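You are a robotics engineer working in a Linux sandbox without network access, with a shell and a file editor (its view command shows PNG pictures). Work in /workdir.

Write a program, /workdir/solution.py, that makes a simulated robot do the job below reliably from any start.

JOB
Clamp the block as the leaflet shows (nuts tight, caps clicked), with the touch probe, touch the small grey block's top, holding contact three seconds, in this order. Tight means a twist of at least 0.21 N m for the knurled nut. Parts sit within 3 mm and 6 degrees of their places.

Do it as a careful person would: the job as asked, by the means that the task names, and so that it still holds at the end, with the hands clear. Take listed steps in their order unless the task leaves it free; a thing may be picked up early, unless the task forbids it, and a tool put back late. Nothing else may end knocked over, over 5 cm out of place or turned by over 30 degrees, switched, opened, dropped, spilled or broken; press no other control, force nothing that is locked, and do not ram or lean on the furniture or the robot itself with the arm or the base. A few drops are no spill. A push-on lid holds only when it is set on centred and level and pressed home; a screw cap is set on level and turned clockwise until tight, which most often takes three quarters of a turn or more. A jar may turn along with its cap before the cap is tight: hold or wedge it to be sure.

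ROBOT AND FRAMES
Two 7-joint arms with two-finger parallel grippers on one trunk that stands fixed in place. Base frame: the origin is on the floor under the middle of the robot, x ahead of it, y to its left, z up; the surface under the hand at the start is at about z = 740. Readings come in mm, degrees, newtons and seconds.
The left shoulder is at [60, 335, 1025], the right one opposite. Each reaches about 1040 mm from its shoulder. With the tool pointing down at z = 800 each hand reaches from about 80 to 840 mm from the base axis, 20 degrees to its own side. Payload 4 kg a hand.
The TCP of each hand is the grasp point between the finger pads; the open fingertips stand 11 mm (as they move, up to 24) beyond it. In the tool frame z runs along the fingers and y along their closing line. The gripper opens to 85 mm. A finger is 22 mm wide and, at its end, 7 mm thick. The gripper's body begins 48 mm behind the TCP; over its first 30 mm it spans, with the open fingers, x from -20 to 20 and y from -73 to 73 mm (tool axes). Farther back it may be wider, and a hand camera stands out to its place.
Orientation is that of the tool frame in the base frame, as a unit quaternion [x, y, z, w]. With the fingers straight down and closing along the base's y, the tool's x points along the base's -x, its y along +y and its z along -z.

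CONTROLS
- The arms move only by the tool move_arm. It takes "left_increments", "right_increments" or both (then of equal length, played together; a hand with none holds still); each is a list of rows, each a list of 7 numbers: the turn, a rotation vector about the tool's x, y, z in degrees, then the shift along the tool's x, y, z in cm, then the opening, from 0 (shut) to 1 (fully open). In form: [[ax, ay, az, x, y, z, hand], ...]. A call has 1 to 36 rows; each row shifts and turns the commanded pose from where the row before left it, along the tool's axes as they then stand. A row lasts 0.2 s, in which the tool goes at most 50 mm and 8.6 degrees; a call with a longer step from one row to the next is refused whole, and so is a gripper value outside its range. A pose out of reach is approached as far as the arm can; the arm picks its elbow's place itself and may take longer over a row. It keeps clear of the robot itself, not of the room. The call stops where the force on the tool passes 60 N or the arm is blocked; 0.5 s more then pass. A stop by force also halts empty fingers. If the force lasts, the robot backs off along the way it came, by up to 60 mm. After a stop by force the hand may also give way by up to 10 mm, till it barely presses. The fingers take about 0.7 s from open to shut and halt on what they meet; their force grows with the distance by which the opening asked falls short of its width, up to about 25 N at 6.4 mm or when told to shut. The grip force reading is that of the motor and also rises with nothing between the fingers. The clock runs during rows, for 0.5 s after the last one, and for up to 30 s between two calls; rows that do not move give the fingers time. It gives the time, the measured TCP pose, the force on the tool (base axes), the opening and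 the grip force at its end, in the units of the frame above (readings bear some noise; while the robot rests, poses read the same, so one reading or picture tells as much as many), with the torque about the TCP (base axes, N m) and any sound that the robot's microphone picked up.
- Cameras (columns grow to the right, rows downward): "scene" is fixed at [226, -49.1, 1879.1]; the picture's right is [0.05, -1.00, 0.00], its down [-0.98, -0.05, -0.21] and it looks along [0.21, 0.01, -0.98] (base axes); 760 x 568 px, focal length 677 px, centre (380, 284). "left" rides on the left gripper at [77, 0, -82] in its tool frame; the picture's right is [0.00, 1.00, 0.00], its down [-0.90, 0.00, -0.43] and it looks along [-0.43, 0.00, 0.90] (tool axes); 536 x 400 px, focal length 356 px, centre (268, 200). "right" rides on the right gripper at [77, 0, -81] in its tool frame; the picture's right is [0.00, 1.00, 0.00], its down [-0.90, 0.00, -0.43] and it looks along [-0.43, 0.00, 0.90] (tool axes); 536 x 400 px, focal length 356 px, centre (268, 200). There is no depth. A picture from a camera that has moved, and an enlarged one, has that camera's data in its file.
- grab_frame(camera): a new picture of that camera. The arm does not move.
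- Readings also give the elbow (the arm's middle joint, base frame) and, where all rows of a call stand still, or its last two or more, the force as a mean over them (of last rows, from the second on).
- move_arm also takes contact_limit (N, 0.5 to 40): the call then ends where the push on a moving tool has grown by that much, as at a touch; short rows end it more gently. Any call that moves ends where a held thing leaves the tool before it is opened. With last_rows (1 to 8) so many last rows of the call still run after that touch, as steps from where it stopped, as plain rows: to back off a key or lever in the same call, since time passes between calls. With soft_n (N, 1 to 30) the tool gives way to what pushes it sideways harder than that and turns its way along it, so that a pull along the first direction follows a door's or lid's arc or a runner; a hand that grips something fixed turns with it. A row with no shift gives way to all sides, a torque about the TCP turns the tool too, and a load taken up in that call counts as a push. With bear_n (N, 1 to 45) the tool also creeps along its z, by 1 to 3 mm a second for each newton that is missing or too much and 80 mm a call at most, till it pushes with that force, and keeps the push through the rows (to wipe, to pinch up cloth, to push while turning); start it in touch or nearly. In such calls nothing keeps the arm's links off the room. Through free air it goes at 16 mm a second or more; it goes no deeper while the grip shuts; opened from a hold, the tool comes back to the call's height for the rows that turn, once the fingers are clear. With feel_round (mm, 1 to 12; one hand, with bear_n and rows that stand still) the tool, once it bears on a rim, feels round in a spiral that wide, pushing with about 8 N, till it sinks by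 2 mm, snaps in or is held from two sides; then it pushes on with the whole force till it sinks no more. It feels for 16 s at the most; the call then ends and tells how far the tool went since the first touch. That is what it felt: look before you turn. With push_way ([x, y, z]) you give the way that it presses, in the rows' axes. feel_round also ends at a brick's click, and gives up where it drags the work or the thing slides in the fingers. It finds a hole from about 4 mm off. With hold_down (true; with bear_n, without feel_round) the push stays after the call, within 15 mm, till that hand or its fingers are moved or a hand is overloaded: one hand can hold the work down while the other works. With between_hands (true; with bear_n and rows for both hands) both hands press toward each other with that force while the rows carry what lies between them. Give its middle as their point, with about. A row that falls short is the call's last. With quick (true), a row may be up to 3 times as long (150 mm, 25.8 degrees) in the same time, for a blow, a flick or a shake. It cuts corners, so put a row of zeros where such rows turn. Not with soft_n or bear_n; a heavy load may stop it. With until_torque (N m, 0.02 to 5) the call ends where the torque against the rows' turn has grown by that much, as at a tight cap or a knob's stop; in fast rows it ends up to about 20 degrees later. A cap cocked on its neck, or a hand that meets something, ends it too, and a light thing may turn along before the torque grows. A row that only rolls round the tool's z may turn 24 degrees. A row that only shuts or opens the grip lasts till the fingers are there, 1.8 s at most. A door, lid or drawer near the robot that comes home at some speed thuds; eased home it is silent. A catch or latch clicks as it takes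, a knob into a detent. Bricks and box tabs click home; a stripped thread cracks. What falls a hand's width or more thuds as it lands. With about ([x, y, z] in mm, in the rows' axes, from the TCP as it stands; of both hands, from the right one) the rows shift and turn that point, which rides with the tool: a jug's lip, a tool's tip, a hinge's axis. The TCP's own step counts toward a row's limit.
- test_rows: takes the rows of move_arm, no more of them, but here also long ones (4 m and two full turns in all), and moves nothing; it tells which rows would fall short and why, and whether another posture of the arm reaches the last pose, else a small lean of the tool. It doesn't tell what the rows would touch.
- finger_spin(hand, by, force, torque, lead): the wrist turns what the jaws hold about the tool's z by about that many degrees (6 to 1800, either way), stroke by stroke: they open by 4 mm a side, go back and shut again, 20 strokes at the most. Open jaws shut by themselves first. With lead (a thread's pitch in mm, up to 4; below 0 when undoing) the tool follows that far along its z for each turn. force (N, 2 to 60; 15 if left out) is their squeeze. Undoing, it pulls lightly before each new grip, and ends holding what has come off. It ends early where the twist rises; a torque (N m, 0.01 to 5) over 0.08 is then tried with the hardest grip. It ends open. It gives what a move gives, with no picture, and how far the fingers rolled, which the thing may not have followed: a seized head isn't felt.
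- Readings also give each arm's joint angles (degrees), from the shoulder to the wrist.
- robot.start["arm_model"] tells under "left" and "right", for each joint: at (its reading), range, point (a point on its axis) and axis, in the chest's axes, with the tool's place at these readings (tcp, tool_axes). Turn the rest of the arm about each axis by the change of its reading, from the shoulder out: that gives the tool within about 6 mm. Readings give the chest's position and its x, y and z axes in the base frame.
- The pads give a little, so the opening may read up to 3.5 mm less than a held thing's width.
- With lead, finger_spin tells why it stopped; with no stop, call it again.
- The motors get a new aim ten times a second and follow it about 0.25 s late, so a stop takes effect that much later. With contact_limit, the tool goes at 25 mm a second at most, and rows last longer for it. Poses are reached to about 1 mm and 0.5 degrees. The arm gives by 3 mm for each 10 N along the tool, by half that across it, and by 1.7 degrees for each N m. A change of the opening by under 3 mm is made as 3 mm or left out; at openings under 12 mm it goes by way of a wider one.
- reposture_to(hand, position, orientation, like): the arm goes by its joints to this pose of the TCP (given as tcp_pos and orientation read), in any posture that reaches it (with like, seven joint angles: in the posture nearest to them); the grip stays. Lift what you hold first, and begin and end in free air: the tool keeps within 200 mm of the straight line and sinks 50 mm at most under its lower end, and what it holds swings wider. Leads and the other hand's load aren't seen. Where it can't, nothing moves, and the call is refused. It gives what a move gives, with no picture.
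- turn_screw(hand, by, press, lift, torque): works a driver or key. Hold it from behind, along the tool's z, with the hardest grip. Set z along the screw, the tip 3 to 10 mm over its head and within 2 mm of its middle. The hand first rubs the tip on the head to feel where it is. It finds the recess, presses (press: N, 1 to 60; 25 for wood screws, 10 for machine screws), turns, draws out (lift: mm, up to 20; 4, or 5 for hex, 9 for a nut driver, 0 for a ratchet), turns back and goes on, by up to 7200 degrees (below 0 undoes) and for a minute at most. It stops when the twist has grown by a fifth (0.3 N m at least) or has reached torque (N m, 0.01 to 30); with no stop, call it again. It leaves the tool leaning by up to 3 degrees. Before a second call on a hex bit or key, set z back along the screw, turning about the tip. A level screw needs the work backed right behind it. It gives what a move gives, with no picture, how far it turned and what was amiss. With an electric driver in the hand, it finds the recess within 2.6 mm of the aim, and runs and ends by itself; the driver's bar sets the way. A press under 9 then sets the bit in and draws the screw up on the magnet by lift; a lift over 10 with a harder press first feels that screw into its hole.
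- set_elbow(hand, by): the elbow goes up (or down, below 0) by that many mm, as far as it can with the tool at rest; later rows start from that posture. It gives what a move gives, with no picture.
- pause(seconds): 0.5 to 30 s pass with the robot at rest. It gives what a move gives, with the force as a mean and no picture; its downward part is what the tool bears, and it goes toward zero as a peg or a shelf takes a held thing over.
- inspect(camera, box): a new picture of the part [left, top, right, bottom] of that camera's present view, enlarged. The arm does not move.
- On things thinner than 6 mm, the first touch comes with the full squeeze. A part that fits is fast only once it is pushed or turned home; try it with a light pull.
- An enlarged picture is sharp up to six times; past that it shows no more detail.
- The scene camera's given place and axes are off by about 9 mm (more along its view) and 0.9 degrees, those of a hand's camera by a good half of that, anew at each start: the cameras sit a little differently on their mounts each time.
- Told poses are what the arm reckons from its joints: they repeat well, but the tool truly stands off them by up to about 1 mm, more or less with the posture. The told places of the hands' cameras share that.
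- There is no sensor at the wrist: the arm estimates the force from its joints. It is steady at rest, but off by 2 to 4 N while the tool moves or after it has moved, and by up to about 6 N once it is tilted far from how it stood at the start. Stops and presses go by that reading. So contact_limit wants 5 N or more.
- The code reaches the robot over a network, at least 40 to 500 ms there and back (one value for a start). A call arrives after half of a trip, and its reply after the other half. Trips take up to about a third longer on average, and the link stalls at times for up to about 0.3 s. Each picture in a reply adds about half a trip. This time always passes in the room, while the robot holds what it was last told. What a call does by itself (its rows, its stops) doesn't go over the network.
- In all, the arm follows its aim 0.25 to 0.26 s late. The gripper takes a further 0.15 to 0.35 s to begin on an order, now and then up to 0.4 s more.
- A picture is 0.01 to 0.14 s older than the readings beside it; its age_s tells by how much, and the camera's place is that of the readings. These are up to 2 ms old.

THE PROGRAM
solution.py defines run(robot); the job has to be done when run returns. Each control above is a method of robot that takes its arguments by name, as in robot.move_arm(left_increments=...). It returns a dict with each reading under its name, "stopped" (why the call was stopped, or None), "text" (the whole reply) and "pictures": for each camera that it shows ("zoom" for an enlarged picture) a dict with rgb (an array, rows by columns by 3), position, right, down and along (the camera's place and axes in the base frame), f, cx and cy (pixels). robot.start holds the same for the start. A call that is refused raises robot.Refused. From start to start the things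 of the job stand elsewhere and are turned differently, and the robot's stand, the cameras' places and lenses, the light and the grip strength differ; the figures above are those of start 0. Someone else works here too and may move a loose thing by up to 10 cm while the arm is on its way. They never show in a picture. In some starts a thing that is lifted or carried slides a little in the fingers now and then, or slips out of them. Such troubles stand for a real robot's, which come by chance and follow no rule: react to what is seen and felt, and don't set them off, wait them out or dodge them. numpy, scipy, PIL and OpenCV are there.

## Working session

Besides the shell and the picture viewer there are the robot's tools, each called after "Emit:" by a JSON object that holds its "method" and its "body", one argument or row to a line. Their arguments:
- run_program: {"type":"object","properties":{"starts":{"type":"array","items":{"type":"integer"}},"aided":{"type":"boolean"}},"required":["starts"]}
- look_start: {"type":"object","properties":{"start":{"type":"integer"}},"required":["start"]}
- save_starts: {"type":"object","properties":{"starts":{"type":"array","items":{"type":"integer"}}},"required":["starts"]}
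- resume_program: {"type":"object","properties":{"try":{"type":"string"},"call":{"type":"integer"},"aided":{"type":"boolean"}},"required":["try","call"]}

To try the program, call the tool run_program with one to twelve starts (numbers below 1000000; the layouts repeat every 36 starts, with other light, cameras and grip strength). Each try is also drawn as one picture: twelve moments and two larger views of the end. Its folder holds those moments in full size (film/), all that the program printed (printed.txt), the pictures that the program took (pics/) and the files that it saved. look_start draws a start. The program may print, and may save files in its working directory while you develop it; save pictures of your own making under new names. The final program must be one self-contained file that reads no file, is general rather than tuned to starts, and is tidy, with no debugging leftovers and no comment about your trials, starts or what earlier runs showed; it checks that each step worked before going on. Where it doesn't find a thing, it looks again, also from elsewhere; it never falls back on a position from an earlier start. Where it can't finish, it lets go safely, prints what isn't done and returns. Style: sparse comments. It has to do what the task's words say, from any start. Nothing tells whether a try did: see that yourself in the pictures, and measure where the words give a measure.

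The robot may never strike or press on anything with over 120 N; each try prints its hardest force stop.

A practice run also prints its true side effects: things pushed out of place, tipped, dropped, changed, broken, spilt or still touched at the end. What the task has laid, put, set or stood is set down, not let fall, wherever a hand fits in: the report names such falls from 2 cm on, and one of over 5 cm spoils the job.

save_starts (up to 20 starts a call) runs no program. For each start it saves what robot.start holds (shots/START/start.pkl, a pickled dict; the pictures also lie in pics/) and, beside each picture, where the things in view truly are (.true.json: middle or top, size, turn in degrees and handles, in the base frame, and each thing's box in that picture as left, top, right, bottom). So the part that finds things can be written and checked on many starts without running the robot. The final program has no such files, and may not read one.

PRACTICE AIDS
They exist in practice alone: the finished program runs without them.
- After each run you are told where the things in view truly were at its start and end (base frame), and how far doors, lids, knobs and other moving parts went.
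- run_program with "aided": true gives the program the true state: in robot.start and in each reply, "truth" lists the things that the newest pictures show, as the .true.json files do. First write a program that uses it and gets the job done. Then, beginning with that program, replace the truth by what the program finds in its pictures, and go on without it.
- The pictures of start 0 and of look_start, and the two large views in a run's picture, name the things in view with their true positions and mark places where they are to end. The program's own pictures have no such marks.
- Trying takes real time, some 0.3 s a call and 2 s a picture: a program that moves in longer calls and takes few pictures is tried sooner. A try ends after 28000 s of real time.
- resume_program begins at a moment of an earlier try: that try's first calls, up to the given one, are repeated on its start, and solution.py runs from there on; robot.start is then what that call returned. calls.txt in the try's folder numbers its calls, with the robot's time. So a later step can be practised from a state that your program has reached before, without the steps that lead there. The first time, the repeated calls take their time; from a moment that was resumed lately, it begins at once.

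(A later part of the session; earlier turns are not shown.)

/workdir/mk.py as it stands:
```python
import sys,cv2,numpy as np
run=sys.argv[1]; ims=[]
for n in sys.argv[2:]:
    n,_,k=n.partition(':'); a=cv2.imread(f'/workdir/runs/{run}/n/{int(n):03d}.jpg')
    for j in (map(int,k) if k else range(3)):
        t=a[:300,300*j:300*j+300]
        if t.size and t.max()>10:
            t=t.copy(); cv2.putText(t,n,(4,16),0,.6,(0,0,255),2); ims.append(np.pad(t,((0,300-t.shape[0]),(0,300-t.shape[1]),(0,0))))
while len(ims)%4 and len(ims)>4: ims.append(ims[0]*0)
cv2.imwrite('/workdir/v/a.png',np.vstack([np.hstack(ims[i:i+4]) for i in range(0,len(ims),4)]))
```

View /workdir/v/a.png

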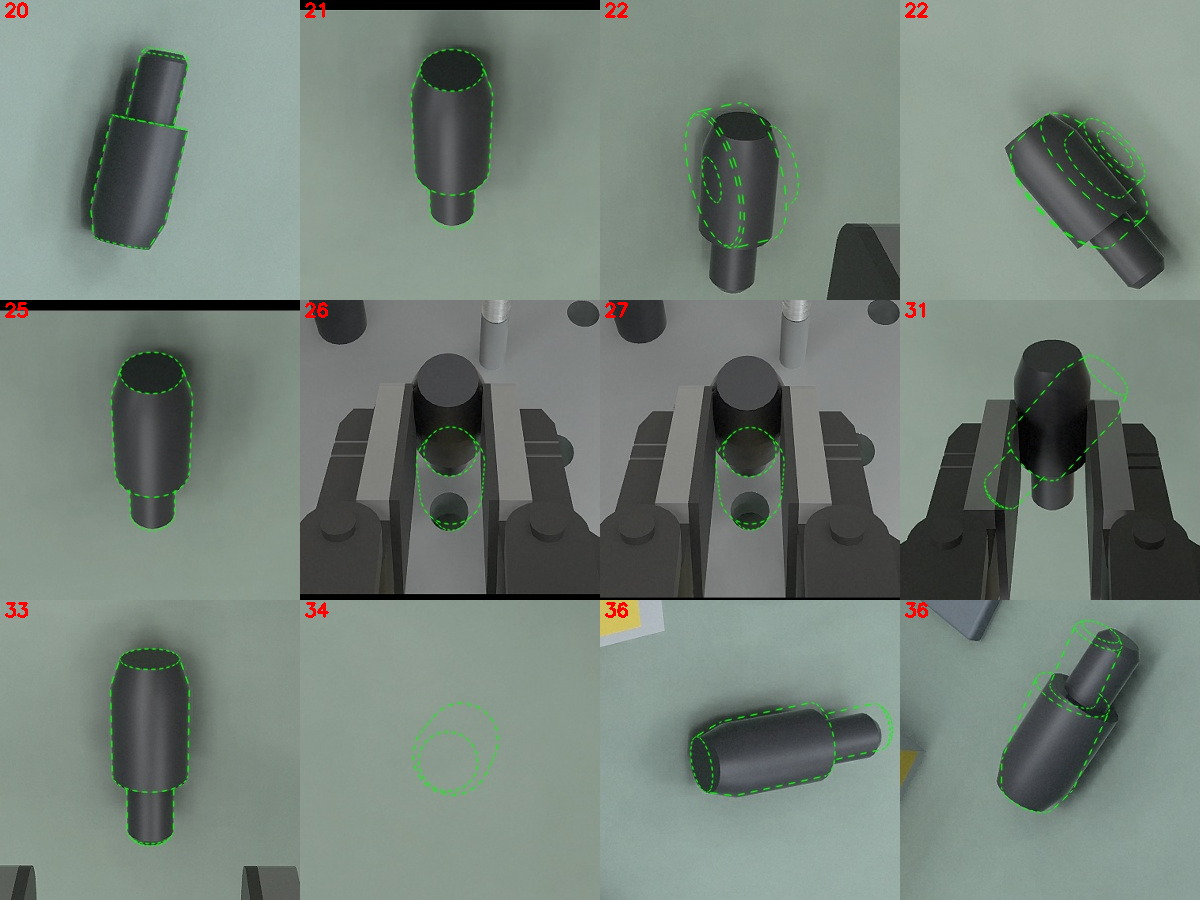

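```bash
cd /workdir && ls runs/017_start42/pics | grep png | sed -n '/^34/p' | tr '\n' ' '; for s in 40 44 47 54 55 61 67; do echo "== $s"; ./lg 017_start$s 240 | awk '/ hop /{p=($0 ~ /grip ([3-9][0-9]|1[0-9][0-9]) /) && ($0 !~ /probe/)} p&&/ hop | shut | load |MISHAP|set down/' | sed -E 's/ m[01]\.[0-9]+//g; s/ open[0-9]+//g; s/ rise0.0//g; s/\[n0/[/' ; done | cut -c1-215
```

```text
341_left.png 344_left.png 346_left.png 348_left.png == 40
204 460 hop 32.5 left grip 59 c0.7 <pin [422.5, 266.9, 747.7] t89 h-87> (c3.1 yaw-87 tilt29 rise0.8) -> <pin [354.3, -125.7, 760.5] t0 h0> (c7.8 yaw-165 tilt59) 
209 477 shut 15.9 16 [0.28 0.88 -0.09] [-1.4 2.4 0.2] 
213 485 load 0.57 0.57 [-0.35 0.21 -0.2 ] [0. 0.02 0. ] 15.9 [20]
215 489 set down None [-0.05 0.92 0.63] [-2.5 0.6 0. ] 
252 558 hop 26.5 right grip 59 c2.2 <pin [384.3, 177.0, 748.2] t90 h146> (c5.8 yaw-33 tilt30 rise0.4) -> <pin [509.2, 93.6, 763.5] t0 h0> (c6.6 yaw150 tilt59) 
258 576 shut 15.5 16 [-0.52 -0.54 -0.45] [-1.9 2. -0.6] 
263 586 load 0.62 0.64 [0.04 -0.1 0.31] [0.01 0.01 -0.01] 15.5 [27]
== 44
309 519 hop 32.6 right grip 45 c0.0 <post [586.8, 120.7, 750.8] t56 h-90> (c6.5 yaw89 tilt11) -> <post [476.0, -110.2, 753.4] t0 h0> (c3.3 yaw75 tilt45) 
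315 538 shut 18.9 19 [-0.23 -0.37 -0.36] [-1.1 0. 0.6] 
319 544 load 0.55 0.59 [0.41 -0.1 0.12] [0.02 -0.24 -0.02] 18.9 [40]
321 548 set down None [0.27 -0.46 0.37] [-0.9 -0.2 -2.3] 
428 720 hop 18.2 right grip 180 c3.4 <washer [402.4, -15.3, 742.1] t0 h30> (c1.4 yaw45 tilt0 rise0.5) -> <washer [645.9, -90.3, 783.8] t0 h0> (c1.5 yaw45 tilt0 rise0.6) 
434 733 shut 22.7 22.6 [0.04 0.1 -0.81] [-0.3 -0.4 1.5] 
439 739 load 0.63 0.64 [0.74 -0.42 -0.24] [-0. -0.39 0. ] 22.7 [57]
== 47
218 375 hop 35.7 left grip 105 c2.2 <pin [414.9, 351.5, 747.3] t90 h-177> (c0.4 yaw2 tilt14) -> <pin [359.7, 275.5, 748.0] t90 h90> (c0.9 yaw-90 tilt14) 
223 387 shut 15.6 16 [-0.38 -0.3 -0.16] [-1. 1.1 3.3] 
227 394 load 0.46 0.46 [-0.57 -0.55 -0.01] [-0. 0.11 -0. ] 15.6 [21]
229 398 set down None [0.27 -0.02 -0.1 ] [-0.5 0.4 2.7] 
238 409 hop 36.2 left grip 105 c2.1 <pin [359.6, 275.8, 747.2] t89 h89> (c1.0 yaw-90 tilt15) -> <pin [359.7, 275.5, 748.0] t90 h90> (c0.8 yaw-90 tilt14) 
243 421 shut 15.6 16 [0.39 -0.24 -0.17] [0.1 0.6 2.3] 
247 425 load 0.45 0.45 [-0.12 -0.43 0.1 ] [0. 0.11 0.01] 15.6 [24]
249 429 set down None [-0.17 0.28 -0.39] [0.2 2.5 2.2] 
258 440 hop 36.2 left grip 105 c2.1 <pin [359.5, 275.8, 747.2] t89 h89> (c1.0 yaw-90 tilt15) -> <pin [359.7, 275.5, 748.0] t90 h90> (c0.8 yaw-90 tilt14) 
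263 453 shut 15.6 16 [0.67 -0.42 0.69] [0.1 3.1 2.8] 
267 457 load 0.44 0.44 [-0.23 -0.45 0.03] [-0. 0.07 -0.01] 15.6 [27]
269 461 set down STOP7 touch[-0.24 -0.35 -0.02] [0.6 1.6 2.4] 
278 473 hop 36.1 left grip 105 c2.1 <pin [359.4, 275.0, 747.3] t89 h89> (c0.9 yaw-90 tilt15) -> <pin [359.7, 275.5, 748.0] t90 h90> (c0.8 yaw-90 tilt14) 
283 486 shut 15.6 16 [0.2 -0.06 -0.05] [0.8 2.6 2.7] 
287 490 load 0.46 0.46 [-0.04 -0.41 0.09] [0. 0.14 0.01] 15.6 [30]
289 494 set down None [0.02 0.15 -0.32] [-0.7 2. 0.8] 
298 504 hop 36.2 left grip 105 c2.1 <pin [359.7, 275.2, 747.1] t89 h89> (c1.0 yaw-90 tilt15) -> <pin [359.7, 275.5, 748.0] t90 h90> (c0.8 yaw-90 tilt14) 
303 518 shut 15.6 16 [0.28 -0.43 -0.35] [-0.4 1.5 1.1] 
307 522 load 0.45 0.45 [-0.42 -0.27 0.06] [0.01 0.23 0.03] 15.6 [33]
309 526 set down None [-0.42 0.02 -0.13] [1.5 1.8 0.7] 
318 537 hop 36.1 left grip 105 c2.1 <pin [358.9, 275.3, 747.3] t89 h89> (c0.9 yaw-90 tilt15) -> <pin [359.7, 275.5, 748.0] t90 h90> (c0.8 yaw-90 tilt14) 
323 551 shut 15.6 16 [-0.29 -0.27 0.19] [-0.1 2.5 1.8] 
327 555 load 0.44 0.44 [-0.22 -0.38 0.08] [0. 0.22 0. ] 15.6 [36]
329 558 set down None [-0.02 -0.22 -0.22] [-0.6 2. 0.7] 
338 570 hop 36.2 left grip 105 c2.1 <pin [359.8, 275.4, 747.2] t89 h89> (c1.0 yaw-90 tilt15) -> <pin [359.7, 275.5, 748.0] t90 h90> (c0.8 yaw-90 tilt14) 
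343 584 shut 15.6 16 [-0.15 -0.17 -0.22] [0.9 1.4 1.8] 
347 588 load 0.45 0.45 [-0.35 -0.38 0.03] [0.01 0.14 0.02] 15.6 [39]
349 592 set down None [0.26 0.2 1.07] [-0.1 2. 1.9] 
358 603 hop 36.0 left grip 105 c2.1 <pin [359.4, 275.3, 747.4] t89 h90> (c0.8 yaw-89 tilt15) -> <pin [359.7, 275.5, 748.0] t90 h90> (c0.8 yaw-90 tilt14) 
363 616 shut 15.6 16 [-0.16 0.65 0.26] [-0.9 2.7 0.4] 
364 618 MISHAP locating pin: slipped out of the hand 
418 725 hop 22.2 left grip 59 c2.2 <pin [358.8, 271.5, 748.2] t90 h85> (c2.9 yaw85 tilt30 rise0.5) -> <pin [509.7, -4.1, 763.5] t0 h0> (c7.1 yaw59 tilt59) 
423 739 shut 16.0 16 [0.54 -0.31 -0.41] [-1.1 -0.1 1.2] 
428 748 load 0.45 0.45 [0.07 -0.37 -0.02] [-0.03 0.03 -0.05] 16.0 [45]
== 54
154 300 hop 14.8 left grip 45 c0.8 <pin [679.4, 222.8, 757.6] t45 h90> (c0.7 yaw-89 tilt0) -> <pin [560.2, 115.9, 763.5] t0 h0> (c3.4 yaw-90 tilt45) 
159 313 shut 16.0 16 [0. 0.18 -0.09] [-0.2 0.1 2. ] 
164 319 load 0.59 0.6 [-0.15 0.15 0.13] [0. -0.19 -0. ] 16.0 [18]
174 331 hop 25.6 right grip 59 c2.2 <pin [467.7, 154.8, 747.7] t89 h-177> (c5.2 yaw2 tilt29 rise0.9) -> <pin [560.2, 45.9, 763.5] t0 h0> (c6.2 yaw150 tilt59) 
180 349 shut 15.5 16 [0.35 0.22 -0.33] [0.9 0.9 2.2] 
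186 362 load 0.53 0.57 [-1.85 -0.07 0.09] [0. -0.01 -0. ] 15.5 [21]
== 55
277 449 hop 50.8 right grip 135 c2.2 <post [450.4, -128.0, 753.3] t180 h-97> (c4.9 yaw-30 tilt44 rise0.9) -> <post [424.7, -9.4, 749.5] t90 h135> (c7.5 yaw135 tilt45 rise2.6) 
283 467 shut 18.9 19 [0.19 0.12 -0.02] [-2.5 0.5 -1.1] 
287 475 load 0.63 0.64 [0.26 -0.36 0.23] [-0.01 -0.01 0.02] 18.9 [36]
289 479 set down None [0.45 0.76 0.26] [-1.4 1.3 -4. ] 
298 490 hop 25.3 right grip 59 c1.1 <post [425.8, -7.9, 749.3] t90 h134> (c2.1 yaw134 tilt30) -> <post [594.8, -123.8, 756.4] t0 h0> (c12.1 yaw119 tilt59 rise5.8) 
303 504 shut 18.9 19 [-0.33 0.65 -0.05] [2.2 -2. 0.9] 
308 513 load 0.52 0.53 [0.42 -0.18 0.01] [-0. 0.16 -0. ] 18.9 [39]
== 61
248 480 hop 22.3 right grip 59 c2.2 <pin [387.0, 33.5, 747.4] t88 h87> (c2.7 yaw87 tilt28 rise0.5) -> <pin [509.4, 44.4, 763.5] t0 h0> (c7.5 yaw-30 tilt59) 
253 495 shut 15.6 16 [-0.31 -0.38 -0.55] [-0.6 1.5 0.4] 
258 504 load 0.43 0.44 [0.66 0.34 0.09] [0.03 -0.25 0.06] 15.6 [26]
422 788 hop 26.0 right grip 45 c3.0 <post [515.0, -59.1, 748.2] t70 h-91> (c5.2 yaw88 tilt25 rise0.3) -> <post [544.4, -25.6, 756.4] t0 h0> (c5.7 yaw-45 tilt45 rise1.9) 
428 808 shut 18.4 19 [-0.63 -0.15 -0.1 ] [-1.6 -0.2 -0.4] 
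433 817 load 0.56 0.56 [0.53 0.27 0.08] [-0.02 -0.21 0.02] 18.4 [50]
497 928 hop 21.3 right grip 90 c6.3 <clamp [376.0, 20.6, 751.0] t90 h-134> (c0.0 yaw45 tilt0) -> <clamp [374.4, 19.7, 751.0] t90 h-135> (c0.0 yaw44 tilt0) 
502 968 shut 12.0 12 [0.15 -0.15 0.18] [-0.7 0.1 -1.6] 
506 972 load 0.6 0.55 [-0.11 0.31 0.04] [0.03 0.05 0.07] 12.0 [61]
508 976 set down STOP7 touch[0.35 0.19 3.05] [-1.5 -0.7 -0.7] 
517 990 hop 21.4 right grip 90 c6.3 <clamp [374.9, 20.5, 750.9] t90 h-135> (c0.0 yaw44 tilt0) -> <clamp [374.4, 19.7, 751.0] t90 h-135> (c0.0 yaw44 tilt0) 
522 1029 shut 12.0 12 [0.18 -0.02 -0.01] [0.1 0. 0. ] 
526 1034 load 0.62 0.48 [0.01 0.35 0.15] [0.04 0.1 0.06] 12.0 [64]
528 1038 set down None [0.29 -0.05 0.22] [-1.8 -0.4 -1.2] 
537 1051 hop 21.3 right grip 90 c6.3 <clamp [374.3, 19.5, 751.1] t89 h-134> (c0.0 yaw45 tilt0) -> <clamp [374.4, 19.7, 751.0] t90 h-135> (c0.0 yaw44 tilt0) 
542 1091 shut 12.0 12 [-1.1 0.32 -0.31] [-0.6 0.1 -0.2] 
546 1095 load 0.61 0.52 [0.07 0.46 0.21] [0.04 0.22 0.07] 12.0 [67]
548 1100 set down None [-0.29 0.13 0.44] [-0.3 0.3 -0.9] 
557 1113 hop 21.4 right grip 90 c6.3 <clamp [373.7, 19.5, 750.9] t90 h-135> (c0.0 yaw44 tilt0) -> <clamp [374.4, 19.7, 751.0] t90 h-135> (c0.0 yaw44 tilt0) 
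562 1153 shut 12.0 12 [0.27 -0.42 0.29] [-0.7 0.3 -0.9] 
566 1157 load 0.61 0.51 [0.01 0.38 0.17] [0.04 0.18 0.05] 12.0 [70]
568 1161 set down None [0.32 -0.06 0.3 ] [-0.5 -0.6 -1.8] 
577 1174 hop 21.3 right grip 90 c6.3 <clamp [374.5, 19.6, 750.8] t90 h-134> (c0.0 yaw45 tilt0) -> <clamp [374.4, 19.7, 751.0] t90 h-135> (c0.0 yaw44 tilt0) 
582 1214 shut 12.0 12 [0.21 -0.29 -0.37] [-0.1 -0.2 0.2] 
586 1218 load 0.6 0.48 [0.53 0.43 0.04] [0.04 0.04 0.12] 12.0 [73]
588 1222 set down None [-0.17 0.32 -0.1 ] [-0.7 -0.6 -2.4] 
597 1235 hop 21.3 right grip 90 c6.3 <clamp [373.7, 20.2, 751.0] t90 h-134> (c0.0 yaw45 tilt0) -> <clamp [374.4, 19.7, 751.0] t90 h-135> (c0.0 yaw44 tilt0) 
602 1275 shut 12.0 12 [-0.48 0.5 -0.15] [-1.7 -1.8 0.6] 
606 1279 load 0.63 0.59 [0.19 0.17 0.16] [0.02 0.04 -0.02] 12.0 [76]
608 1283 set down None [-0.38 -0.09 0.24] [0.1 0.6 -1.3] 
617 1296 hop 21.3 right grip 90 c6.3 <clamp [373.9, 19.6, 750.8] t89 h-134> (c0.0 yaw45 tilt0) -> <clamp [374.4, 19.7, 751.0] t90 h-135> (c0.0 yaw44 tilt0) 
622 1336 shut 12.0 12 [-0. 0.19 0.6 ] [0.3 0.2 -0.1] 
626 1340 load 0.62 0.52 [0.11 0.43 0.12] [0.04 0.07 0.1 ] 12.0 [79]
628 1344 set down None [0.08 0.2 0.53] [0.5 0. -1.1] 
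637 1357 hop 21.4 right grip 90 c6.3 <clamp [374.4, 20.0, 750.7] t90 h-134> (c0.0 yaw45 tilt0) -> <clamp [374.4, 19.7, 751.0] t90 h-135> (c0.0 yaw44 tilt0) 
642 1397 shut 12.0 12 [-0.45 -0.1 0.31] [0. -0.2 0.1] 
646 1401 load 0.63 0.48 [-0.1 0.41 0.08] [0.04 0.05 0.1 ] 12.0 [82]
648 1405 set down None [0.59 -0.46 -0.19] [-1.3 -0.7 -0.3] 
657 1419 hop 21.4 right grip 90 c6.3 <clamp [374.7, 19.7, 750.5] t90 h-134> (c0.0 yaw45 tilt0) -> <clamp [374.4, 19.7, 751.0] t90 h-135> (c0.0 yaw44 tilt0) 
662 1458 shut 12.0 12 [-0.46 0.57 0.06] [-1.1 -0.6 -0.2] 
666 1463 load 0.62 0.45 [0.31 0.39 0.1 ] [0.04 0.18 0.04] 12.0 [85]
668 1467 set down None [0.09 0.46 0.41] [-0.1 -0.2 -1.2] 
677 1480 hop 21.3 right grip 90 c6.3 <clamp [374.4, 20.8, 750.9] t89 h-134> (c0.0 yaw45 tilt0) -> <clamp [374.4, 19.7, 751.0] t90 h-135> (c0.0 yaw44 tilt0) 
682 1520 shut 12.0 12 [0.35 -0.37 0.22] [-1. 1.3 -1. ] 
686 1524 load 0.63 0.51 [0.3 0.37 0.16] [0.04 0.1 0.07] 12.0 [88]
688 1528 set down None [-0.83 0.17 0.32] [-0.6 0.2 -2.1] 
697 1541 hop 21.3 right grip 90 c6.3 <clamp [374.3, 20.2, 750.9] t90 h-134> (c0.0 yaw45 tilt0) -> <clamp [374.4, 19.7, 751.0] t90 h-135> (c0.0 yaw44 tilt0) 
702 1580 shut 12.0 12 [0.11 -0.3 0.03] [-0.6 -0.3 0.1] 
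706 1585 load 0.6 0.46 [0.2 0.32 0.06] [0.03 -0.06 0.08] 12.0 [91]
708 1589 set down None [-0.22 0.76 -0.08] [0. -0.2 -1.5] 
717 1602 hop 21.3 right grip 90 c6.3 <clamp [374.0, 20.2, 750.9] t90 h-134> (c0.0 yaw45 tilt0) -> <clamp [374.4, 19.7, 751.0] t90 h-135> (c0.0 yaw44 tilt0) 
722 1635 shut 12.0 12 [-0.36 -0.51 0.57] [-0.1 0.6 0.8] 
726 1639 load 0.61 0.5 [0.3 0.23 0.08] [0.02 0.1 0.05] 12.0 [94]
728 1644 set down None [-0.49 1.26 0.7 ] [0.4 0. 0.5] 
737 1657 hop 21.4 right grip 90 c6.3 <clamp [373.9, 20.3, 750.5] t90 h-134> (c0.1 yaw45 tilt0) -> <clamp [374.4, 19.7, 751.0] t90 h-135> (c0.0 yaw44 tilt0) 
742 1696 shut 12.0 12 [0.29 -0.21 -0.26] [0.3 0.1 0.7] 
746 1700 load 0.61 0.46 [-0. 0.49 0.13] [0.05 0.09 0.12] 12.0 [97]
748 1704 set down None [0.31 0.16 -0.56] [-0.2 0.8 -1.2] 
757 1717 hop 21.4 right grip 90 c6.3 <clamp [374.3, 20.6, 750.7] t90 h-134> (c0.0 yaw45 tilt0) -> <clamp [374.4, 19.7, 751.0] t90 h-135> (c0.0 yaw44 tilt0) 
762 1754 shut 12.0 12 [-0.11 0.11 0.28] [-0.6 -1.6 0.3] 
766 1758 load 0.63 0.52 [0.16 0.43 0.2 ] [0.04 0.13 0.07] 12.0 [n100]
768 1762 set down None [0.6 -0.15 0.63] [-1.4 0.8 -0.9] 
777 1776 hop 21.4 right grip 90 c6.3 <clamp [374.9, 19.7, 750.9] t90 h-135> (c0.1 yaw44 tilt0) -> <clamp [374.4, 19.7, 751.0] t90 h-135> (c0.0 yaw44 tilt0) 
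782 1815 shut 12.0 12 [-0.27 0.17 -0.51] [0.2 0. -0.4] 
786 1820 load 0.62 0.51 [-0.33 0.34 0.17] [0.03 0.24 0.04] 12.0 [n103]
788 1824 set down None [0.09 0.62 -0.17] [-0.2 0.6 -2.2] 
797 1837 hop 21.4 right grip 90 c6.3 <clamp [374.2, 20.4, 750.8] t90 h-134> (c0.0 yaw45 tilt0) -> <clamp [374.4, 19.7, 751.0] t90 h-135> (c0.0 yaw44 tilt0) 
802 1875 shut 12.0 12 [-0.76 0.02 -0.17] [-0.3 0.8 0.5] 
806 1880 load 0.62 0.47 [-0.16 0.49 0.19] [0.05 0.21 0.07] 12.0 [n106]
808 1884 set down None [-0.19 0.25 0.62] [0.6 0.1 -0.9] 
817 1897 hop 21.3 right grip 90 c6.3 <clamp [373.8, 20.1, 750.7] t90 h-134> (c0.0 yaw45 tilt0) -> <clamp [374.4, 19.7, 751.0] t90 h-135> (c0.0 yaw44 tilt0) 
822 1936 shut 12.0 12 [0.17 -0.28 -0.47] [0.2 0.6 0.3] 
826 1941 load 0.62 0.52 [-0.3 0.41 0.11] [0.04 0.08 0.05] 12.0 [n109]
828 1945 set down None [0.5 -0.77 0.04] [0. 0.4 -0.6] 
837 1958 hop 21.3 right grip 90 c6.3 <clamp [374.8, 20.7, 750.6] t90 h-135> (c0.0 yaw44 tilt0) -> <clamp [374.4, 19.7, 751.0] t90 h-135> (c0.0 yaw44 tilt0) 
842 1993 shut 12.0 12 [0.31 -0.37 0.28] [-1. -0.2 0.4] 
844 1996 MISHAP strap clamp: slipped out of the hand 
896 2071 hop 21.6 right grip 180 c6.5 <clamp [353.0, 17.9, 746.0] t179 h-88> (c0.1 yaw91 tilt0) -> <clamp [374.4, 19.7, 745.9] t180 h-135> (c0.0 yaw44 tilt0) 
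902 2107 shut 22.0 22 [0.16 -0.05 0.52] [-0.4 0.6 0.2] 
906 2112 load 0.66 0.67 [0.32 0.26 0.24] [0.01 0.39 -0.01] 22.0 [n115]
908 2116 set down None [0. 0.66 0.68] [-0.3 -0.5 -0.7] 
917 2129 hop 21.5 right grip 180 c6.5 <clamp [374.5, 20.2, 746.0] t180 h-134> (c0.0 yaw45 tilt0) -> <clamp [374.4, 19.7, 745.9] t180 h-135> (c0.0 yaw44 tilt0) 
922 2160 shut 22.0 22 [0.33 0.24 0.21] [-0.6 0.6 -0.2] 
926 2164 load 0.68 0.68 [0.03 0.29 0.08] [0.01 0.09 -0.02] 22.0 [n118]
928 2169 set down None [-0. 0.38 0.26] [-1.5 -0.2 -1.2] 
937 2182 hop 21.5 right grip 180 c6.5 <clamp [374.5, 20.0, 746.0] t180 h-135> (c0.0 yaw44 tilt0) -> <clamp [374.4, 19.7, 745.9] t180 h-135> (c0.0 yaw44 tilt0) 
942 2212 shut 22.0 22 [-0.28 -0.44 0.3 ] [-1.4 0.6 -0.1] 
946 2216 load 0.67 0.67 [-0.29 0.45 0.06] [0.03 0.29 -0.07] 22.0 [n121]
948 2221 set down None [-0.04 -0.28 0.56] [-0.6 0.4 0.4] 
957 2233 hop 21.5 right grip 180 c6.5 <clamp [374.5, 19.6, 746.0] t179 h-134> (c0.0 yaw45 tilt0) -> <clamp [374.4, 19.7, 745.9] t180 h-135> (c0.0 yaw44 tilt0) 
962 2264 shut 22.0 22 [0.1 0.01 0.07] [-1. -0.1 -1. ] 
966 2268 load 0.68 0.68 [-0.1 0.22 0.2 ] [0.01 0.42 -0. ] 22.0 [n124]
968 2272 set down None [0.7 -0.12 0.53] [-1. -0.1 0.3] 
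977 2285 hop 21.5 right grip 180 c6.5 <clamp [374.9, 19.8, 746.0] t179 h-135> (c0.0 yaw44 tilt0) -> <clamp [374.4, 19.7, 745.9] t180 h-135> (c0.0 yaw44 tilt0) 
982 2315 shut 22.0 22 [-0.68 -0.33 -0.53] [-0.7 0.3 -0.9] 
986 2319 load 0.67 0.67 [-0.12 0.22 0.2 ] [0.02 0.55 -0.01] 22.0 [n127]
988 2324 set down None [0.65 -0.02 0.02] [0.1 1.7 -0.6] 
997 2336 hop 21.5 right grip 180 c6.5 <clamp [374.7, 19.5, 746.0] t180 h-135> (c0.0 yaw44 tilt0) -> <clamp [374.4, 19.7, 745.9] t180 h-135> (c0.0 yaw44 tilt0) 
1002 2366 shut 22.0 22 [-0.3 -0.05 0.1 ] [-0.5 -0.7 1.3] 
1006 2370 load 0.4 0.66 [-0.45 0.37 1.78] [0.02 2.9 -0.03] 22.0 [n130]
1008 2374 set down None [-0.26 0.74 0.57] [-1.3 1.5 -1.1] 
1017 2387 hop 21.5 right grip 180 c6.5 <clamp [374.4, 20.7, 746.0] t180 h-135> (c0.0 yaw44 tilt0) -> <clamp [374.4, 19.7, 745.9] t180 h-135> (c0.0 yaw44 tilt0) 
1022 2418 shut 22.0 22 [0.35 -0. 0.41] [0.2 0.8 0.2] 
1026 2422 load 0.66 0.66 [0.01 0.35 0.22] [0.01 0.57 -0.04] 22.0 [n133]
1028 2426 set down None [0.37 0.18 0.37] [-0.9 1.1 -0.5] 
1037 2440 hop 21.5 right grip 180 c6.5 <clamp [374.9, 20.0, 746.0] t180 h-134> (c0.0 yaw45 tilt0) -> <clamp [374.4, 19.7, 745.9] t180 h-135> (c0.0 yaw44 tilt0) 
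1042 2472 shut 22.0 22 [-0.27 0.65 0.81] [-0.4 0.1 -0.3] 
1046 2476 load 0.68 0.68 [0.02 0.39 0.19] [0.01 0.5 -0.05] 22.0 [n136]
1048 2480 set down None [-0.38 0.45 0.96] [-0.6 -0.2 -1. ] 
1057 2493 hop 21.5 right grip 180 c6.5 <clamp [374.0, 20.1, 746.0] t180 h-134> (c0.0 yaw45 tilt0) -> <clamp [374.4, 19.7, 745.9] t180 h-135> (c0.0 yaw44 tilt0) 
1062 2527 shut 22.0 22 [-0.27 -0.38 0.11] [-0.7 0.3 -1.1] 
1066 2531 load 0.68 0.67 [-0.36 0.24 0.16] [0.01 0.39 -0.03] 22.0 [n139]
1068 2535 set down None [0.01 -0.16 0.98] [-0.4 1.2 -2.4] 
1077 2549 hop 21.5 right grip 180 c6.5 <clamp [374.9, 19.8, 746.0] t180 h-134> (c0.0 yaw45 tilt0) -> <clamp [374.4, 19.7, 745.9] t180 h-135> (c0.0 yaw44 tilt0) 
1082 2584 shut 22.0 22 [0.04 -0.15 0.03] [-0.6 0.2 0.8] 
1086 2588 load 0.69 0.68 [0. 0.02 0.13] [0. 0.11 0.03] 22.0 [n142]
1088 2592 set down None [-0.59 0.36 0.29] [-0.1 1.1 -1.1] 
1097 2606 hop 21.5 right grip 180 c6.5 <clamp [374.0, 20.1, 746.0] t180 h-135> (c0.0 yaw44 tilt0) -> <clamp [374.4, 19.7, 745.9] t180 h-135> (c0.0 yaw44 tilt0) 
1102 2636 shut 22.0 22 [0.21 0.18 0.44] [-1.1 0.5 -0.2] 
1106 2640 load 0.67 0.67 [-0.09 0.1 0.06] [0. -0.09 0.03] 22.0 [n145]
1108 2644 set down None [-0.38 0.62 0.6 ] [-0.7 0. 0.1] 
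== 67
162 288 hop 19.1 right grip 45 c1.2 <pin [532.6, -14.1, 755.8] t50 h-86> (c1.8 yaw93 tilt5 rise0.6) -> <pin [560.0, 94.0, 763.5] t0 h0> (c4.0 yaw135 tilt45) 
168 301 shut 15.5 16 [0.46 0.21 0.35] [2. -0.4 2. ] 
173 308 load 0.68 0.68 [0.79 -0.04 0.46] [0.02 -0.13 -0.01] 15.5 [19]
287 477 hop 22.6 left grip 45 c0.3 <post [705.2, 267.3, 748.1] t71 h66> (c5.3 yaw-113 tilt26) -> <post [594.9, 23.9, 756.4] t0 h0> (c7.0 yaw-120 tilt45 rise3.6) 
292 490 shut 18.5 19 [-0.09 -1.01 0.22] [-1. 0.6 0. ] 
297 499 load 0.58 0.58 [-0.33 0.02 -0.07] [0. 0.23 -0. ] 18.5 [37]
```

```bash
cd /workdir && echo 54; ./lg 017_start54 230 | sed -n '/^3[0-4][0-9] /p' | grep -v -E 'built' | cut -c1-200| head -24; echo 61;  ./lg 017_start61 230 | sed -n '/^7[0-9] /p;/^8[0-9] /p;/^3[1-9][0-9] /p' | grep -v -E 'built' | cut -c1-220 | head -52
```

```text
54
312 551 leads [] [(0.75, 'block', [670.0, -142.0, 754.0]), (0.38, 'block', [666.0, -113.0, 778.0]), (0.38, 'block', [616.0, 245.0, 747.0]), (0.28, 'block', [355.0, -319.0, 747.0]), (0.26, 'block', [55
318 590 examine [665.98 -112.82 777.62] <block [666.1, -112.9, 777.7] t19 h111 m0.38> [36, 36, 35] [n034]
318 590 search [<probe [657.1, -264.7, 755.1] t87 h112 m0.50>, <clamp [463.4, -18.9, 746.0] t0 h40 m0.79>, <clamp [795.9, -111.8, 746.0] t0 h-10 m0.76>, <washer [614.2, 252.1, 767.1] t0 h-92 m0.81>, <
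318 590 hop 31.4 right grip 19 c18.7 <block [666.1, -112.9, 777.7] t19 h111 m0.38> (c2.6 yaw109 tilt0 open63 rise0.0) -> <block [390.2, -154.5, 777.9] t19 h111 m1.00> (c0.2 yaw19 tilt0 open67 rise0.0)
321 631 sight <block [666.6, -112.7, 777.7] t19 h110 m0.24> [0.56 0.17 -0. ] [n035]
327 643 examine [666.06 -112.86 777.67] <block [665.4, -113.0, 777.3] t19 h111 m0.37> [36, 35, 18] [n036]
327 643 MISHAP grey block: not where it was 
327 643 hop 35.4 right grip 19 c18.7 <block [665.4, -113.0, 777.3] t19 h111 m0.37> (c6.6 yaw110 tilt0 open63 rise0.0) -> <block [390.2, -154.5, 778.0] t19 h111 m1.00> (c0.2 yaw20 tilt0 open67 rise0.0)
329 675 sight <block [666.7, -112.9, 777.3] t19 h111 m0.24> [1.34 0.09 -0. ] [n037]
335 687 examine [665.41 -112.95 777.3 ] <block [665.4, -112.7, 777.7] t19 h111 m0.39> [35, 36, 18] [n038]
335 687 MISHAP grey block: not where it was 
335 687 hop 39.4 right grip 19 c18.7 <block [665.4, -112.7, 777.7] t19 h111 m0.39> (c10.6 yaw110 tilt0 open63 rise0.0) -> <block [390.2, -154.5, 777.9] t19 h111 m1.00> (c0.2 yaw19 tilt0 open67 rise0.0
337 720 sight <block [665.8, -113.0, 777.7] t19 h111 m0.25> [0.42 -0.31 -0. ] [n039]
339 724 down None [-0.63 -0.94 -0.09] [1.2 0. 2.4] 
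340 726 shut 20.0 56 [-0.63 0.06 2.91] [-1. 0.1 5.4] 
344 732 load 0.05 0.07 [0.22 -0.01 0.53] [0. -6.97 -0.01] 20.0 [n040]
346 739 set down None [0.03 -0.19 0.2 ] [1.3 0.1 -3.5] 
61
74 159 examine [439.38 306.44 747. ] <cap [441.4, 307.0, 747.1] t88 h4 m0.66> [36, 36, 18] [n004]
74 159 == checkpoint 74 
74 159 hop 10.9 left grip 0 c0.5 <cap [506.9, 25.0, 766.1] t0 h101 m0.72> (c0.2 yaw-30 tilt0 open27 rise0.0) -> <cap [379.4, -70.3, 748.0] t0 h0 m1.00> (c0.2 yaw-45 tilt0 open27 rise0.0) 
76 169 sight <cap [506.6, 25.0, 766.1] t0 h-39 m0.54> [-0.25 -0.03 -0. ] [n005]
78 173 down None [-0.2 0.07 -0.74] [0.8 1.6 1.6] 
79 174 shut 0.0 16 [-0.1 0.07 -0.44] [0.7 1.6 1.6] 
87 186 examine [506.89 25. 766.06] <cap [542.1, 42.1, 766.1] t0 h77 m0.72> [36, 36, 36] [n006]
87 186 MISHAP spatter cap: the fingers did not close on it 
87 186 hop 11.0 left grip 0 c0.5 <cap [542.1, 42.1, 766.1] t0 h77 m0.72> (c0.3 yaw-75 tilt0 open27 rise0.0) -> <cap [379.4, -70.3, 748.0] t0 h0 m1.00> (c0.2 yaw-45 tilt0 open27 rise0.0) 
89 196 sight <cap [541.7, 42.5, 766.1] t0 h48 m0.55> [-0.33 0.38 -0. ] [n007]
312 590 sight <plate [483.3, -139.4, 747.0] t0 h89 m0.51> [0.57 -1.43 -0. ] [n034]
314 593 down None [0.18 0.45 -0.04] [-0.8 -0.8 1.2] 
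315 595 shut 52.0 52 [0.08 0.25 0.06] [-1.1 -1. 1.3] 
320 601 load 0.44 0.6 [0.79 0.13 -6.15] [-0.01 -0.07 -0.06] 52.0 [n035]
321 601 plate error [0.36 0.52 0.02] 
323 606 feed None [-0.13 -0.1 21.54] [0.8 0.4 -3. ] 
324 608 feed None [0.37 -0.5 4.54] [-0.4 -0.4 -1.3] 
325 610 feed STOP5 touch[0.17 -0.7 4.54] [-0.1 0.2 -2.5] 
327 611 load 0.61 0.61 [-0.03 0.15 -0.11] [-0. 0.12 -0.02] 52.0 [n036]
328 611 plate error [0.29 0.44 0.01] 
330 616 feed None [0.09 0.42 22.78] [-1.6 -0.9 -1.9] 
331 618 feed None [0.39 1.22 6.48] [1.1 0.7 1.7] 
332 620 feed STOP5 touch[-0.61 0.52 4.88] [-0.3 -0.7 0. ] 
333 637 felt [1.09 -0.58 4.58] [-4.9 -1.2 6.1] ['the right tool went since the first touch: [0.8, -1.7, 0.0]', 'chest position: [-0.2, 0.2, 1024.8]', 'chest axes: [[1.0, 0.0, 0.0002], [0.0, 1.0, 0.0], [-0.0002, 0.0, 1.0]
334 638 feed None [0.1 0.3 4.58] [-3.6 -0.7 6.8] 
335 640 feed STOP5 touch[0.1 -0.3 4.48] [-2.2 0.6 -1.7] 
337 641 load 0.56 0.66 [-0.52 0.09 0.28] [-0. 2.44 -0.02] 52.0 [n037]
338 641 plate error [0.5 0.28 -0.05] 
340 646 feed None [-0.54 -0.28 21.89] [-0.8 -0.4 -3.1] 
341 648 feed None [0.56 -0.38 4.89] [-1.8 -1.5 0.1] 
342 650 feed STOP5 touch[0.56 -0.48 4.89] [0. -0.3 -1.8] 
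343 661 felt [-2.34 -3.08 4.99] [2. 1.4 -1.5] ['chest position: [-0.0, 0.2, 1024.8]', 'chest axes: [[1.0, 0.0, -0.0001], [0.0, 1.0, 0.0], [0.0001, 0.0, 1.0]]', 'STOP5 it sank and bears again, or is held from two sides] 
344 662 feed None [0.3 0.3 5.09] [1. -1.5 1.6] 
345 664 feed None [0.3 0.2 4.99] [0.4 -1.6 7.5] 
345 664 MISHAP copper plate: does not go in 
349 668 load 0.73 0.73 [0.44 -0.02 0.07] [0.01 0.52 -0.05] 52.0 [n038]
351 675 set down None [0.7 0.85 0.4 ] [-0.1 -0.1 -2.1] 
360 689 examine [374.38 19.72 743.13] <plate [375.5, 21.2, 743.0] t0 h60 m0.87> [36, 36, 36] [n039]
360 689 hop 11.8 right grip 0 c0.0 <plate [375.5, 21.2, 743.0] t0 h60 m0.87> (c0.8 yaw60 tilt0 open63 rise0.0) -> <plate [544.4, 79.4, 761.0] t0 h90 m1.00> (c1.0 yaw90 tilt0 open63 rise0.0) 
362 693 sight <plate [375.4, 20.9, 743.0] t0 h60 m0.78> [-0.12 -0.24 -0. ] [n040]
364 697 down None [0.89 0.1 -0.29] [-1.1 0.4 -0.4] 
365 699 shut 52.0 52 [0.59 0. -0.19] [-0.9 -0.8 -0.2] 
370 705 load 0.68 0.7 [0.14 0.14 -0.09] [-0.01 -0.08 0.01] 52.0 [n041]
371 705 plate error [0.37 0.29 -0.11] 
373 710 feed None [-0.04 0.16 22.51] [-1.1 -0.4 -3.9] 
374 712 feed None [-0.14 -0.24 3.11] [-0.4 0.7 -3.8] 
375 714 feed None [0.26 0.36 0.41] [0. 0. -0.5] 
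380 719 confirm <plate [545.0, 79.6, 759.9] t0 h90 m0.73> [0.65 0.13 -1.14] True [n042]
380 719 == checkpoint 380 
380 719 hop 12.6 right grip 0 c0.0 <block [618.9, -179.9, 776.4] t12 h32 m0.26> (c2.5 yaw32 tilt12 open31 rise0.0) -> <block [544.4, 79.4, 795.0] t0 h90 m1.00> (c0.2 yaw90 tilt0 open31 rise0.0) 
382 723 sight <block [619.2, -180.2, 776.4] t12 h32 m0.37> [0.36 -0.32 -0. ] [n043]
384 727 down None [-0.42 -0.02 0.29] [-1.9 0. -1.1] 
```

```bash
cd /workdir && ./lg 017_start54 900 | grep -E ' survey | examine ' | head -8 | sed -E 's/<(pin|nut|cap|bush|post|washer)[^>]*>,? ?//g' | cut -c1-600; ls runs/017_start54/c*.pkl | tr '\n' ' '; python3 mk.py 017_start54 1 34 35 40
```

```text
49 80 survey [<plate [534.6, -137.0, 755.0] t0 h89 m0.94>, <probe [657.1, -264.7, 755.1] t87 h112 m0.51>, <clamp [463.4, -18.9, 746.0] t0 h40 m0.85>, <clamp [795.9, -111.8, 746.0] t0 h-10 m0.82>, ] [<rack [592.3, 321.0, 749.0] t0 h0 m0.62>, <rack [577.2, -137.0, 746.0] t0 h0 m0.42>, <holder [549.6, -238.9, 767.0] t0 h-162 m0.65>, <can [585.2, 471.0, 788.0] t0 h134 m0.53>] 
55 118 examine [667.23 -139.04 754. ] <block [624.3, -138.1, 772.8] t9 h0 m0.01> [35, 35, 35] [n001]
62 135 examine [676.23 229.96 754. ] <block [661.8, 267.6, 785.1] t0 h99 m-0.21> [35, 35, 35] [n002]
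69 150 examine [367.23 -319.04 754. ] <block [403.8, -337.7, 771.0] t0 h0 m-0.22> [35, 35, 36] [n003]
76 164 examine [466.23 154.96 747. ] <block [489.7, 148.8, 789.0] t0 h71 m-0.38> [35, 36, 35] [n004]
82 173 examine [475.23 100.96 747. ] [35, 36, 37] [n005]
88 183 examine [463.23 154.96 747. ] [37, 36, 35] [n006]
94 193 examine [616.23 298.96 747. ] [36, 36, 35] [n007]
runs/017_start54/c100.pkl runs/017_start54/c134.pkl runs/017_start54/c154.pkl runs/017_start54/c174.pkl runs/017_start54/c196.pkl runs/017_start54/c217.pkl runs/017_start54/c237.pkl runs/017_start54/c267.pkl runs/017_start54/c375.pkl runs/017_start54/c397.pkl runs/017_start54/c417.pkl runs/017_start54/c437.pkl runs/017_start54/c464.pkl runs/017_start54/c485.pkl runs/017_start54/c505.pkl runs/017_start54/c530.pkl runs/017_start54/c557.pkl runs/017_start54/c577.pkl runs/017_start54/c599.pkl runs/017_start54/c648.pkl 
```

View /workdir/v/a.png

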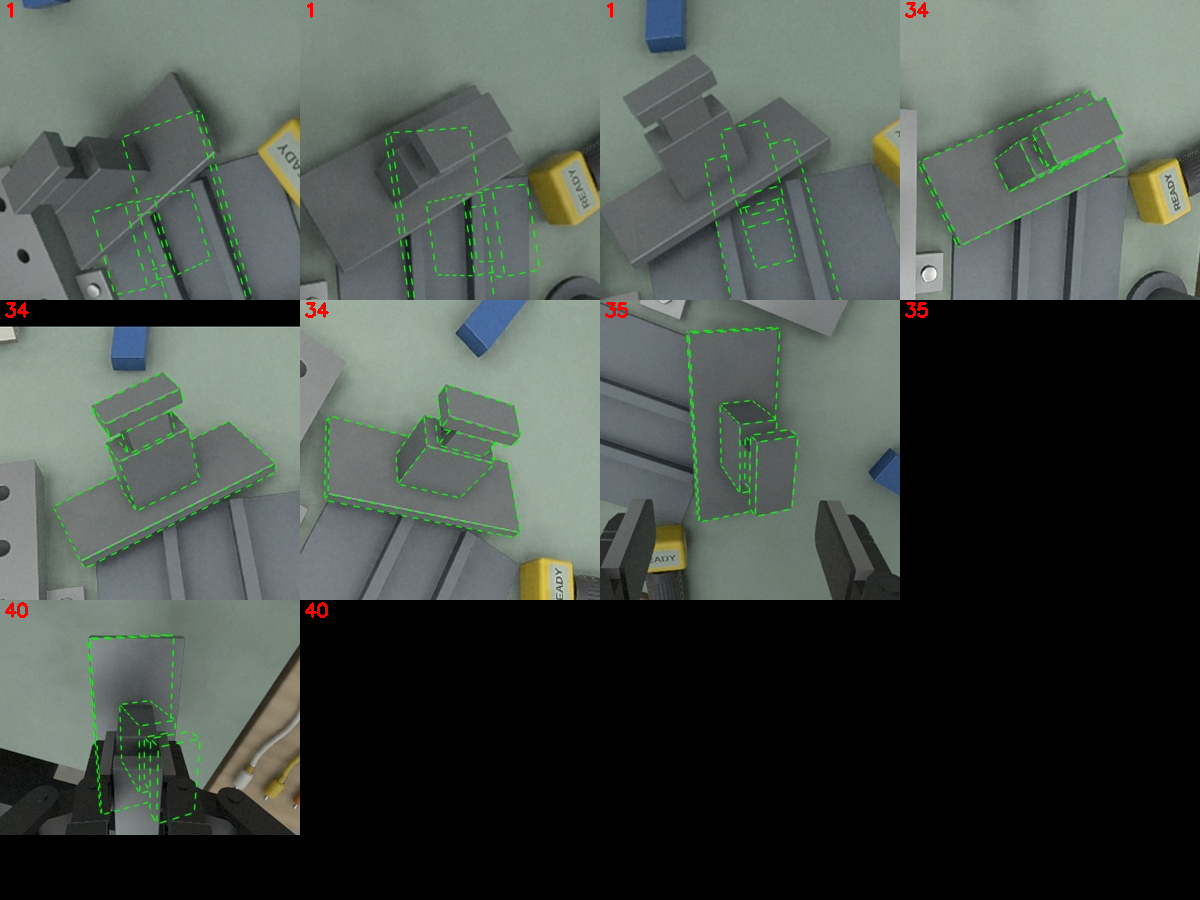

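```bash
cd /workdir && for s in 44 47 50 54 67 68; do echo "== $s"; ./lg 017_start$s 400 | grep -E 'snap|torque asked| touch | held |MISHAP touch' | sed -E 's/\[.chest.*//; s/the twist at the wrist rose to the//; s/np.float64//g' | cut -c1-130 | awk '/spin/{n++;next} /snap/{k++;next} {print} END{print n" tight, "k" snaps"}'; done; cat runs/01[67]_start*/log.txt | grep -E ' load ' | awk '{m=($4>$5)?$4:$5; print m}' | sort -n | head -24 | tr '\n' ' '; echo; cat runs/01[67]_start*/log.txt | grep -c ' load '; grep -E ' load ' runs/01[67]_start*/log.txt | awk '{m=($4>$5)?$4:$5; if(m<0.36) print}' | sed -E 's/ +/ /g' | cut -c1-150;  cat runs/01[67]_start*/log.txt | grep -E ' (sight|confirm) ' | sed -E 's/.* (sight|confirm) <([a-z]+) .* m(-?[0-9.]+)>.*/\1 \2 \3/' | sort -k1,2 -k3n | awk '{k=$1" "$2; c[k]++; if(c[k]<=3) s[k]=s[k]" "$3} END{for(k in s) print k, c[k], s[k]}' | sort
```

```text
== 44
578 1326 touch STOP10 touch[0.37 0.71 0.4 ] -1.2 [2.9 0. 2.5] 
589 1339 held [0.37 0.61 0.4 ] -1.2 [(4.8), (4.5), (4.7), (4.5)] [n075]
2 tight, 2 snaps
== 47
758 1605 MISHAP touch probe: slipped out of the hand 
826 1713 touch STOP10 touch[-0.1 0.56 0.68] 3.5 [1.6 2. 6. ] 
841 1729 held [0.1 0.56 0.58] 3.5 [(9.7), (10.1), (9.7), (10.0)] [n096]
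2 tight, 2 snaps
== 50
418 749 felt [-1. 1.48 0.75] [-1.3 1.4 1.1] 
595 1377 touch None [0.3 0.48 -1.38] 1.2 [-0.3 2. 6.4] 
604 1388 held [0.3 0.08 -1.38] 1.2 [(8.5), (8.4), (8.4), (8.3)] [n074]
2 tight, 2 snaps
== 54
261 481 felt [-0.08 -2.79 0.4 ] [-0.4 0.9 -0.9] 
617 1597 touch STOP11 touch[0.6 -0.31 -0.66] 0.3 [0.9 -0.9 2.4] 
634 1615 held [0.7 0.09 -0.56] 0.3 [(6.7), (6.6), (6.5), (6.5)] [n078]
2 tight, 2 snaps
== 67
502 1162 touch STOP11 touch[0.98 0.12 -0.25] 2.3 [0.3 -0.9 4.3] 
521 1181 held [0.88 0.02 -0.35] 2.3 [(8.9), (9.1), (8.7), (8.9)] [n066]
2 tight, 2 snaps
== 68
529 1166 touch STOP10 touch[0.58 -0.27 0.8 ] -2.5 [1.5 -1.9 -0.5] 
546 1184 held [0.78 -0.17 0.8 ] -2.5 [(4.5), (4.5), (4.5), (4.6)] [n070]
2 tight, 2 snaps
-0.19 -0.11 -0.05 0.07 0.15 0.18 0.18 0.19 0.19 0.22 0.23 0.24 0.25 0.25 0.31 0.31 0.31 0.33 0.33 0.35 0.35 0.36 0.37 0.37 
331
runs/016_start13/log.txt:572 1365/2877/64 load 0.29 0.31 [-0.71 -0.05 0. ] [ 0.02 -0.03 0.04] 25.5 [n074]
runs/016_start13/log.txt:595 1400/2987/64 load 0.16 0.18 [0.2 0.04 0.18] [0.01 0.38 0.01] 25.5 [n076]
runs/016_start2/log.txt:608 1262/2737/61 load 0.35 0.32 [-0.58 0.03 -0.17] [ 0.01 -0.02 0. ] 26.1 [n067]
runs/016_start2/log.txt:633 1295/2842/62 load 0.32 0.33 [ 0.12 0.05 -0.02] [ 0.01 -0.24 0.01] 26.1 [n069]
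runs/016_start7/log.txt:178 284/561/46 load 0.31 0.31 [ 0.05 -0.24 0.05] [-0. 0.13 -0.01] 15.6 [n020]
runs/016_start7/log.txt:573 1190/2569/69 load 0.11 0.15 [-4.83 0. 5.19] [-0.01 0.61 -0. ] 25.5 [n069]
runs/016_start7/log.txt:596 1217/2655/69 load 0.09 0.18 [ 3.01 -0.02 2.31] [-0. 7.37 -0.01] 25.5 [n071]
runs/016_start9/log.txt:268 468/885/40 load 0.03 0.25 [-0.02 0.01 7.37] [-0. -0.01 0. ] 11.2 [n026]
runs/017_start42/log.txt:258 493/1231/198 load -0.03 0.24 [-19.88 -0.03 11.93] [ 0. -1.44 0.01] 15.2 [n026]
runs/017_start42/log.txt:264 500/1239/198 load -0.03 0.22 [-19.84 -0.21 12.03] [ 0.01 -0.9 0.01] 15.2 [n027]
runs/017_start42/log.txt:332 640/1594/322 load -0.1 -0.05 [ 0.17 -0.09 4.75] [ 0. 0.01 -0.01] 15.6 [n031]
runs/017_start44/log.txt:573 1318/1981/93 load -0.02 0.19 [-5.64 -0. 4.9 ] [-2.91 -0.05 2.9 ] 25.9 [n074]
runs/017_start44/log.txt:592 1345/2020/94 load -0.07 0.19 [12.23 -0.02 14.42] [ 5.23 15.51 -6.88] 25.9 [n076]
runs/017_start47/log.txt:821 1705/2572/275 load 0.35 0.34 [-0.4 0.04 -0.06] [ 3.52 -0.48 -2.07] 25.7 [n095]
runs/017_start47/log.txt:844 1735/2628/275 load 0.33 0.31 [-0.52 0.02 0.01] [-6.47 0.22 3.68] 25.7 [n097]
runs/017_start50/log.txt:607 1394/2138/160 load 0.31 0.3 [-0.64 0.02 0.01] [ 3.62 -0.39 -2.07] 25.9 [n075]
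runs/017_start54/log.txt:344 732/2219/747 load 0.05 0.07 [ 0.22 -0.01 0.53] [ 0. -6.97 -0.01] 20.0 [n040]
runs/017_start55/log.txt:353 582/1168/94 load -0.17 -0.11 [-5.84 -0.09 16.09] [ 0. -16.05 -0. ] 21.9 [n046]
runs/017_start61/log.txt:486 909/1582/218 load -0.26 -0.19 [0.09 0.01 3.61] [ 0. 15.71 -0. ] 12.0 [n058]
runs/017_start68/log.txt:524 1159/1797/101 load 0.24 0.25 [-0.18 -0.1 -0.07] [-8.55 -0. 4.87] 25.9 [n069]
runs/017_start68/log.txt:549 1190/1846/102 load 0.22 0.23 [-0.02 -0.06 -0.09] [-7.21 0.36 4.12] 25.9 [n071]
confirm block 12  0.32 0.35 0.38
confirm bush 26  0.52 0.52 0.54
confirm cap 19  0.33 0.34 0.35
confirm clamp 23  0.61 0.69 0.71
confirm nut 21  0.56 0.59 0.61
confirm pin 55  0.61 0.62 0.63
confirm plate 13  0.65 0.71 0.72
confirm post 24  0.74 0.74 0.75
confirm washer 22  0.51 0.53 0.55
sight block 16  0.24 0.24 0.25
sight bush 33  0.43 0.52 0.55
sight cap 28  0.54 0.55 0.55
sight clamp 54  0.68 0.68 0.68
sight nut 35  0.48 0.55 0.55
sight pin 74  0.45 0.45 0.46
sight plate 14  0.51 0.66 0.77
sight post 28  0.62 0.65 0.65
sight probe 14  0.37 0.42 0.43
sight washer 24  0.73 0.76 0.77
```

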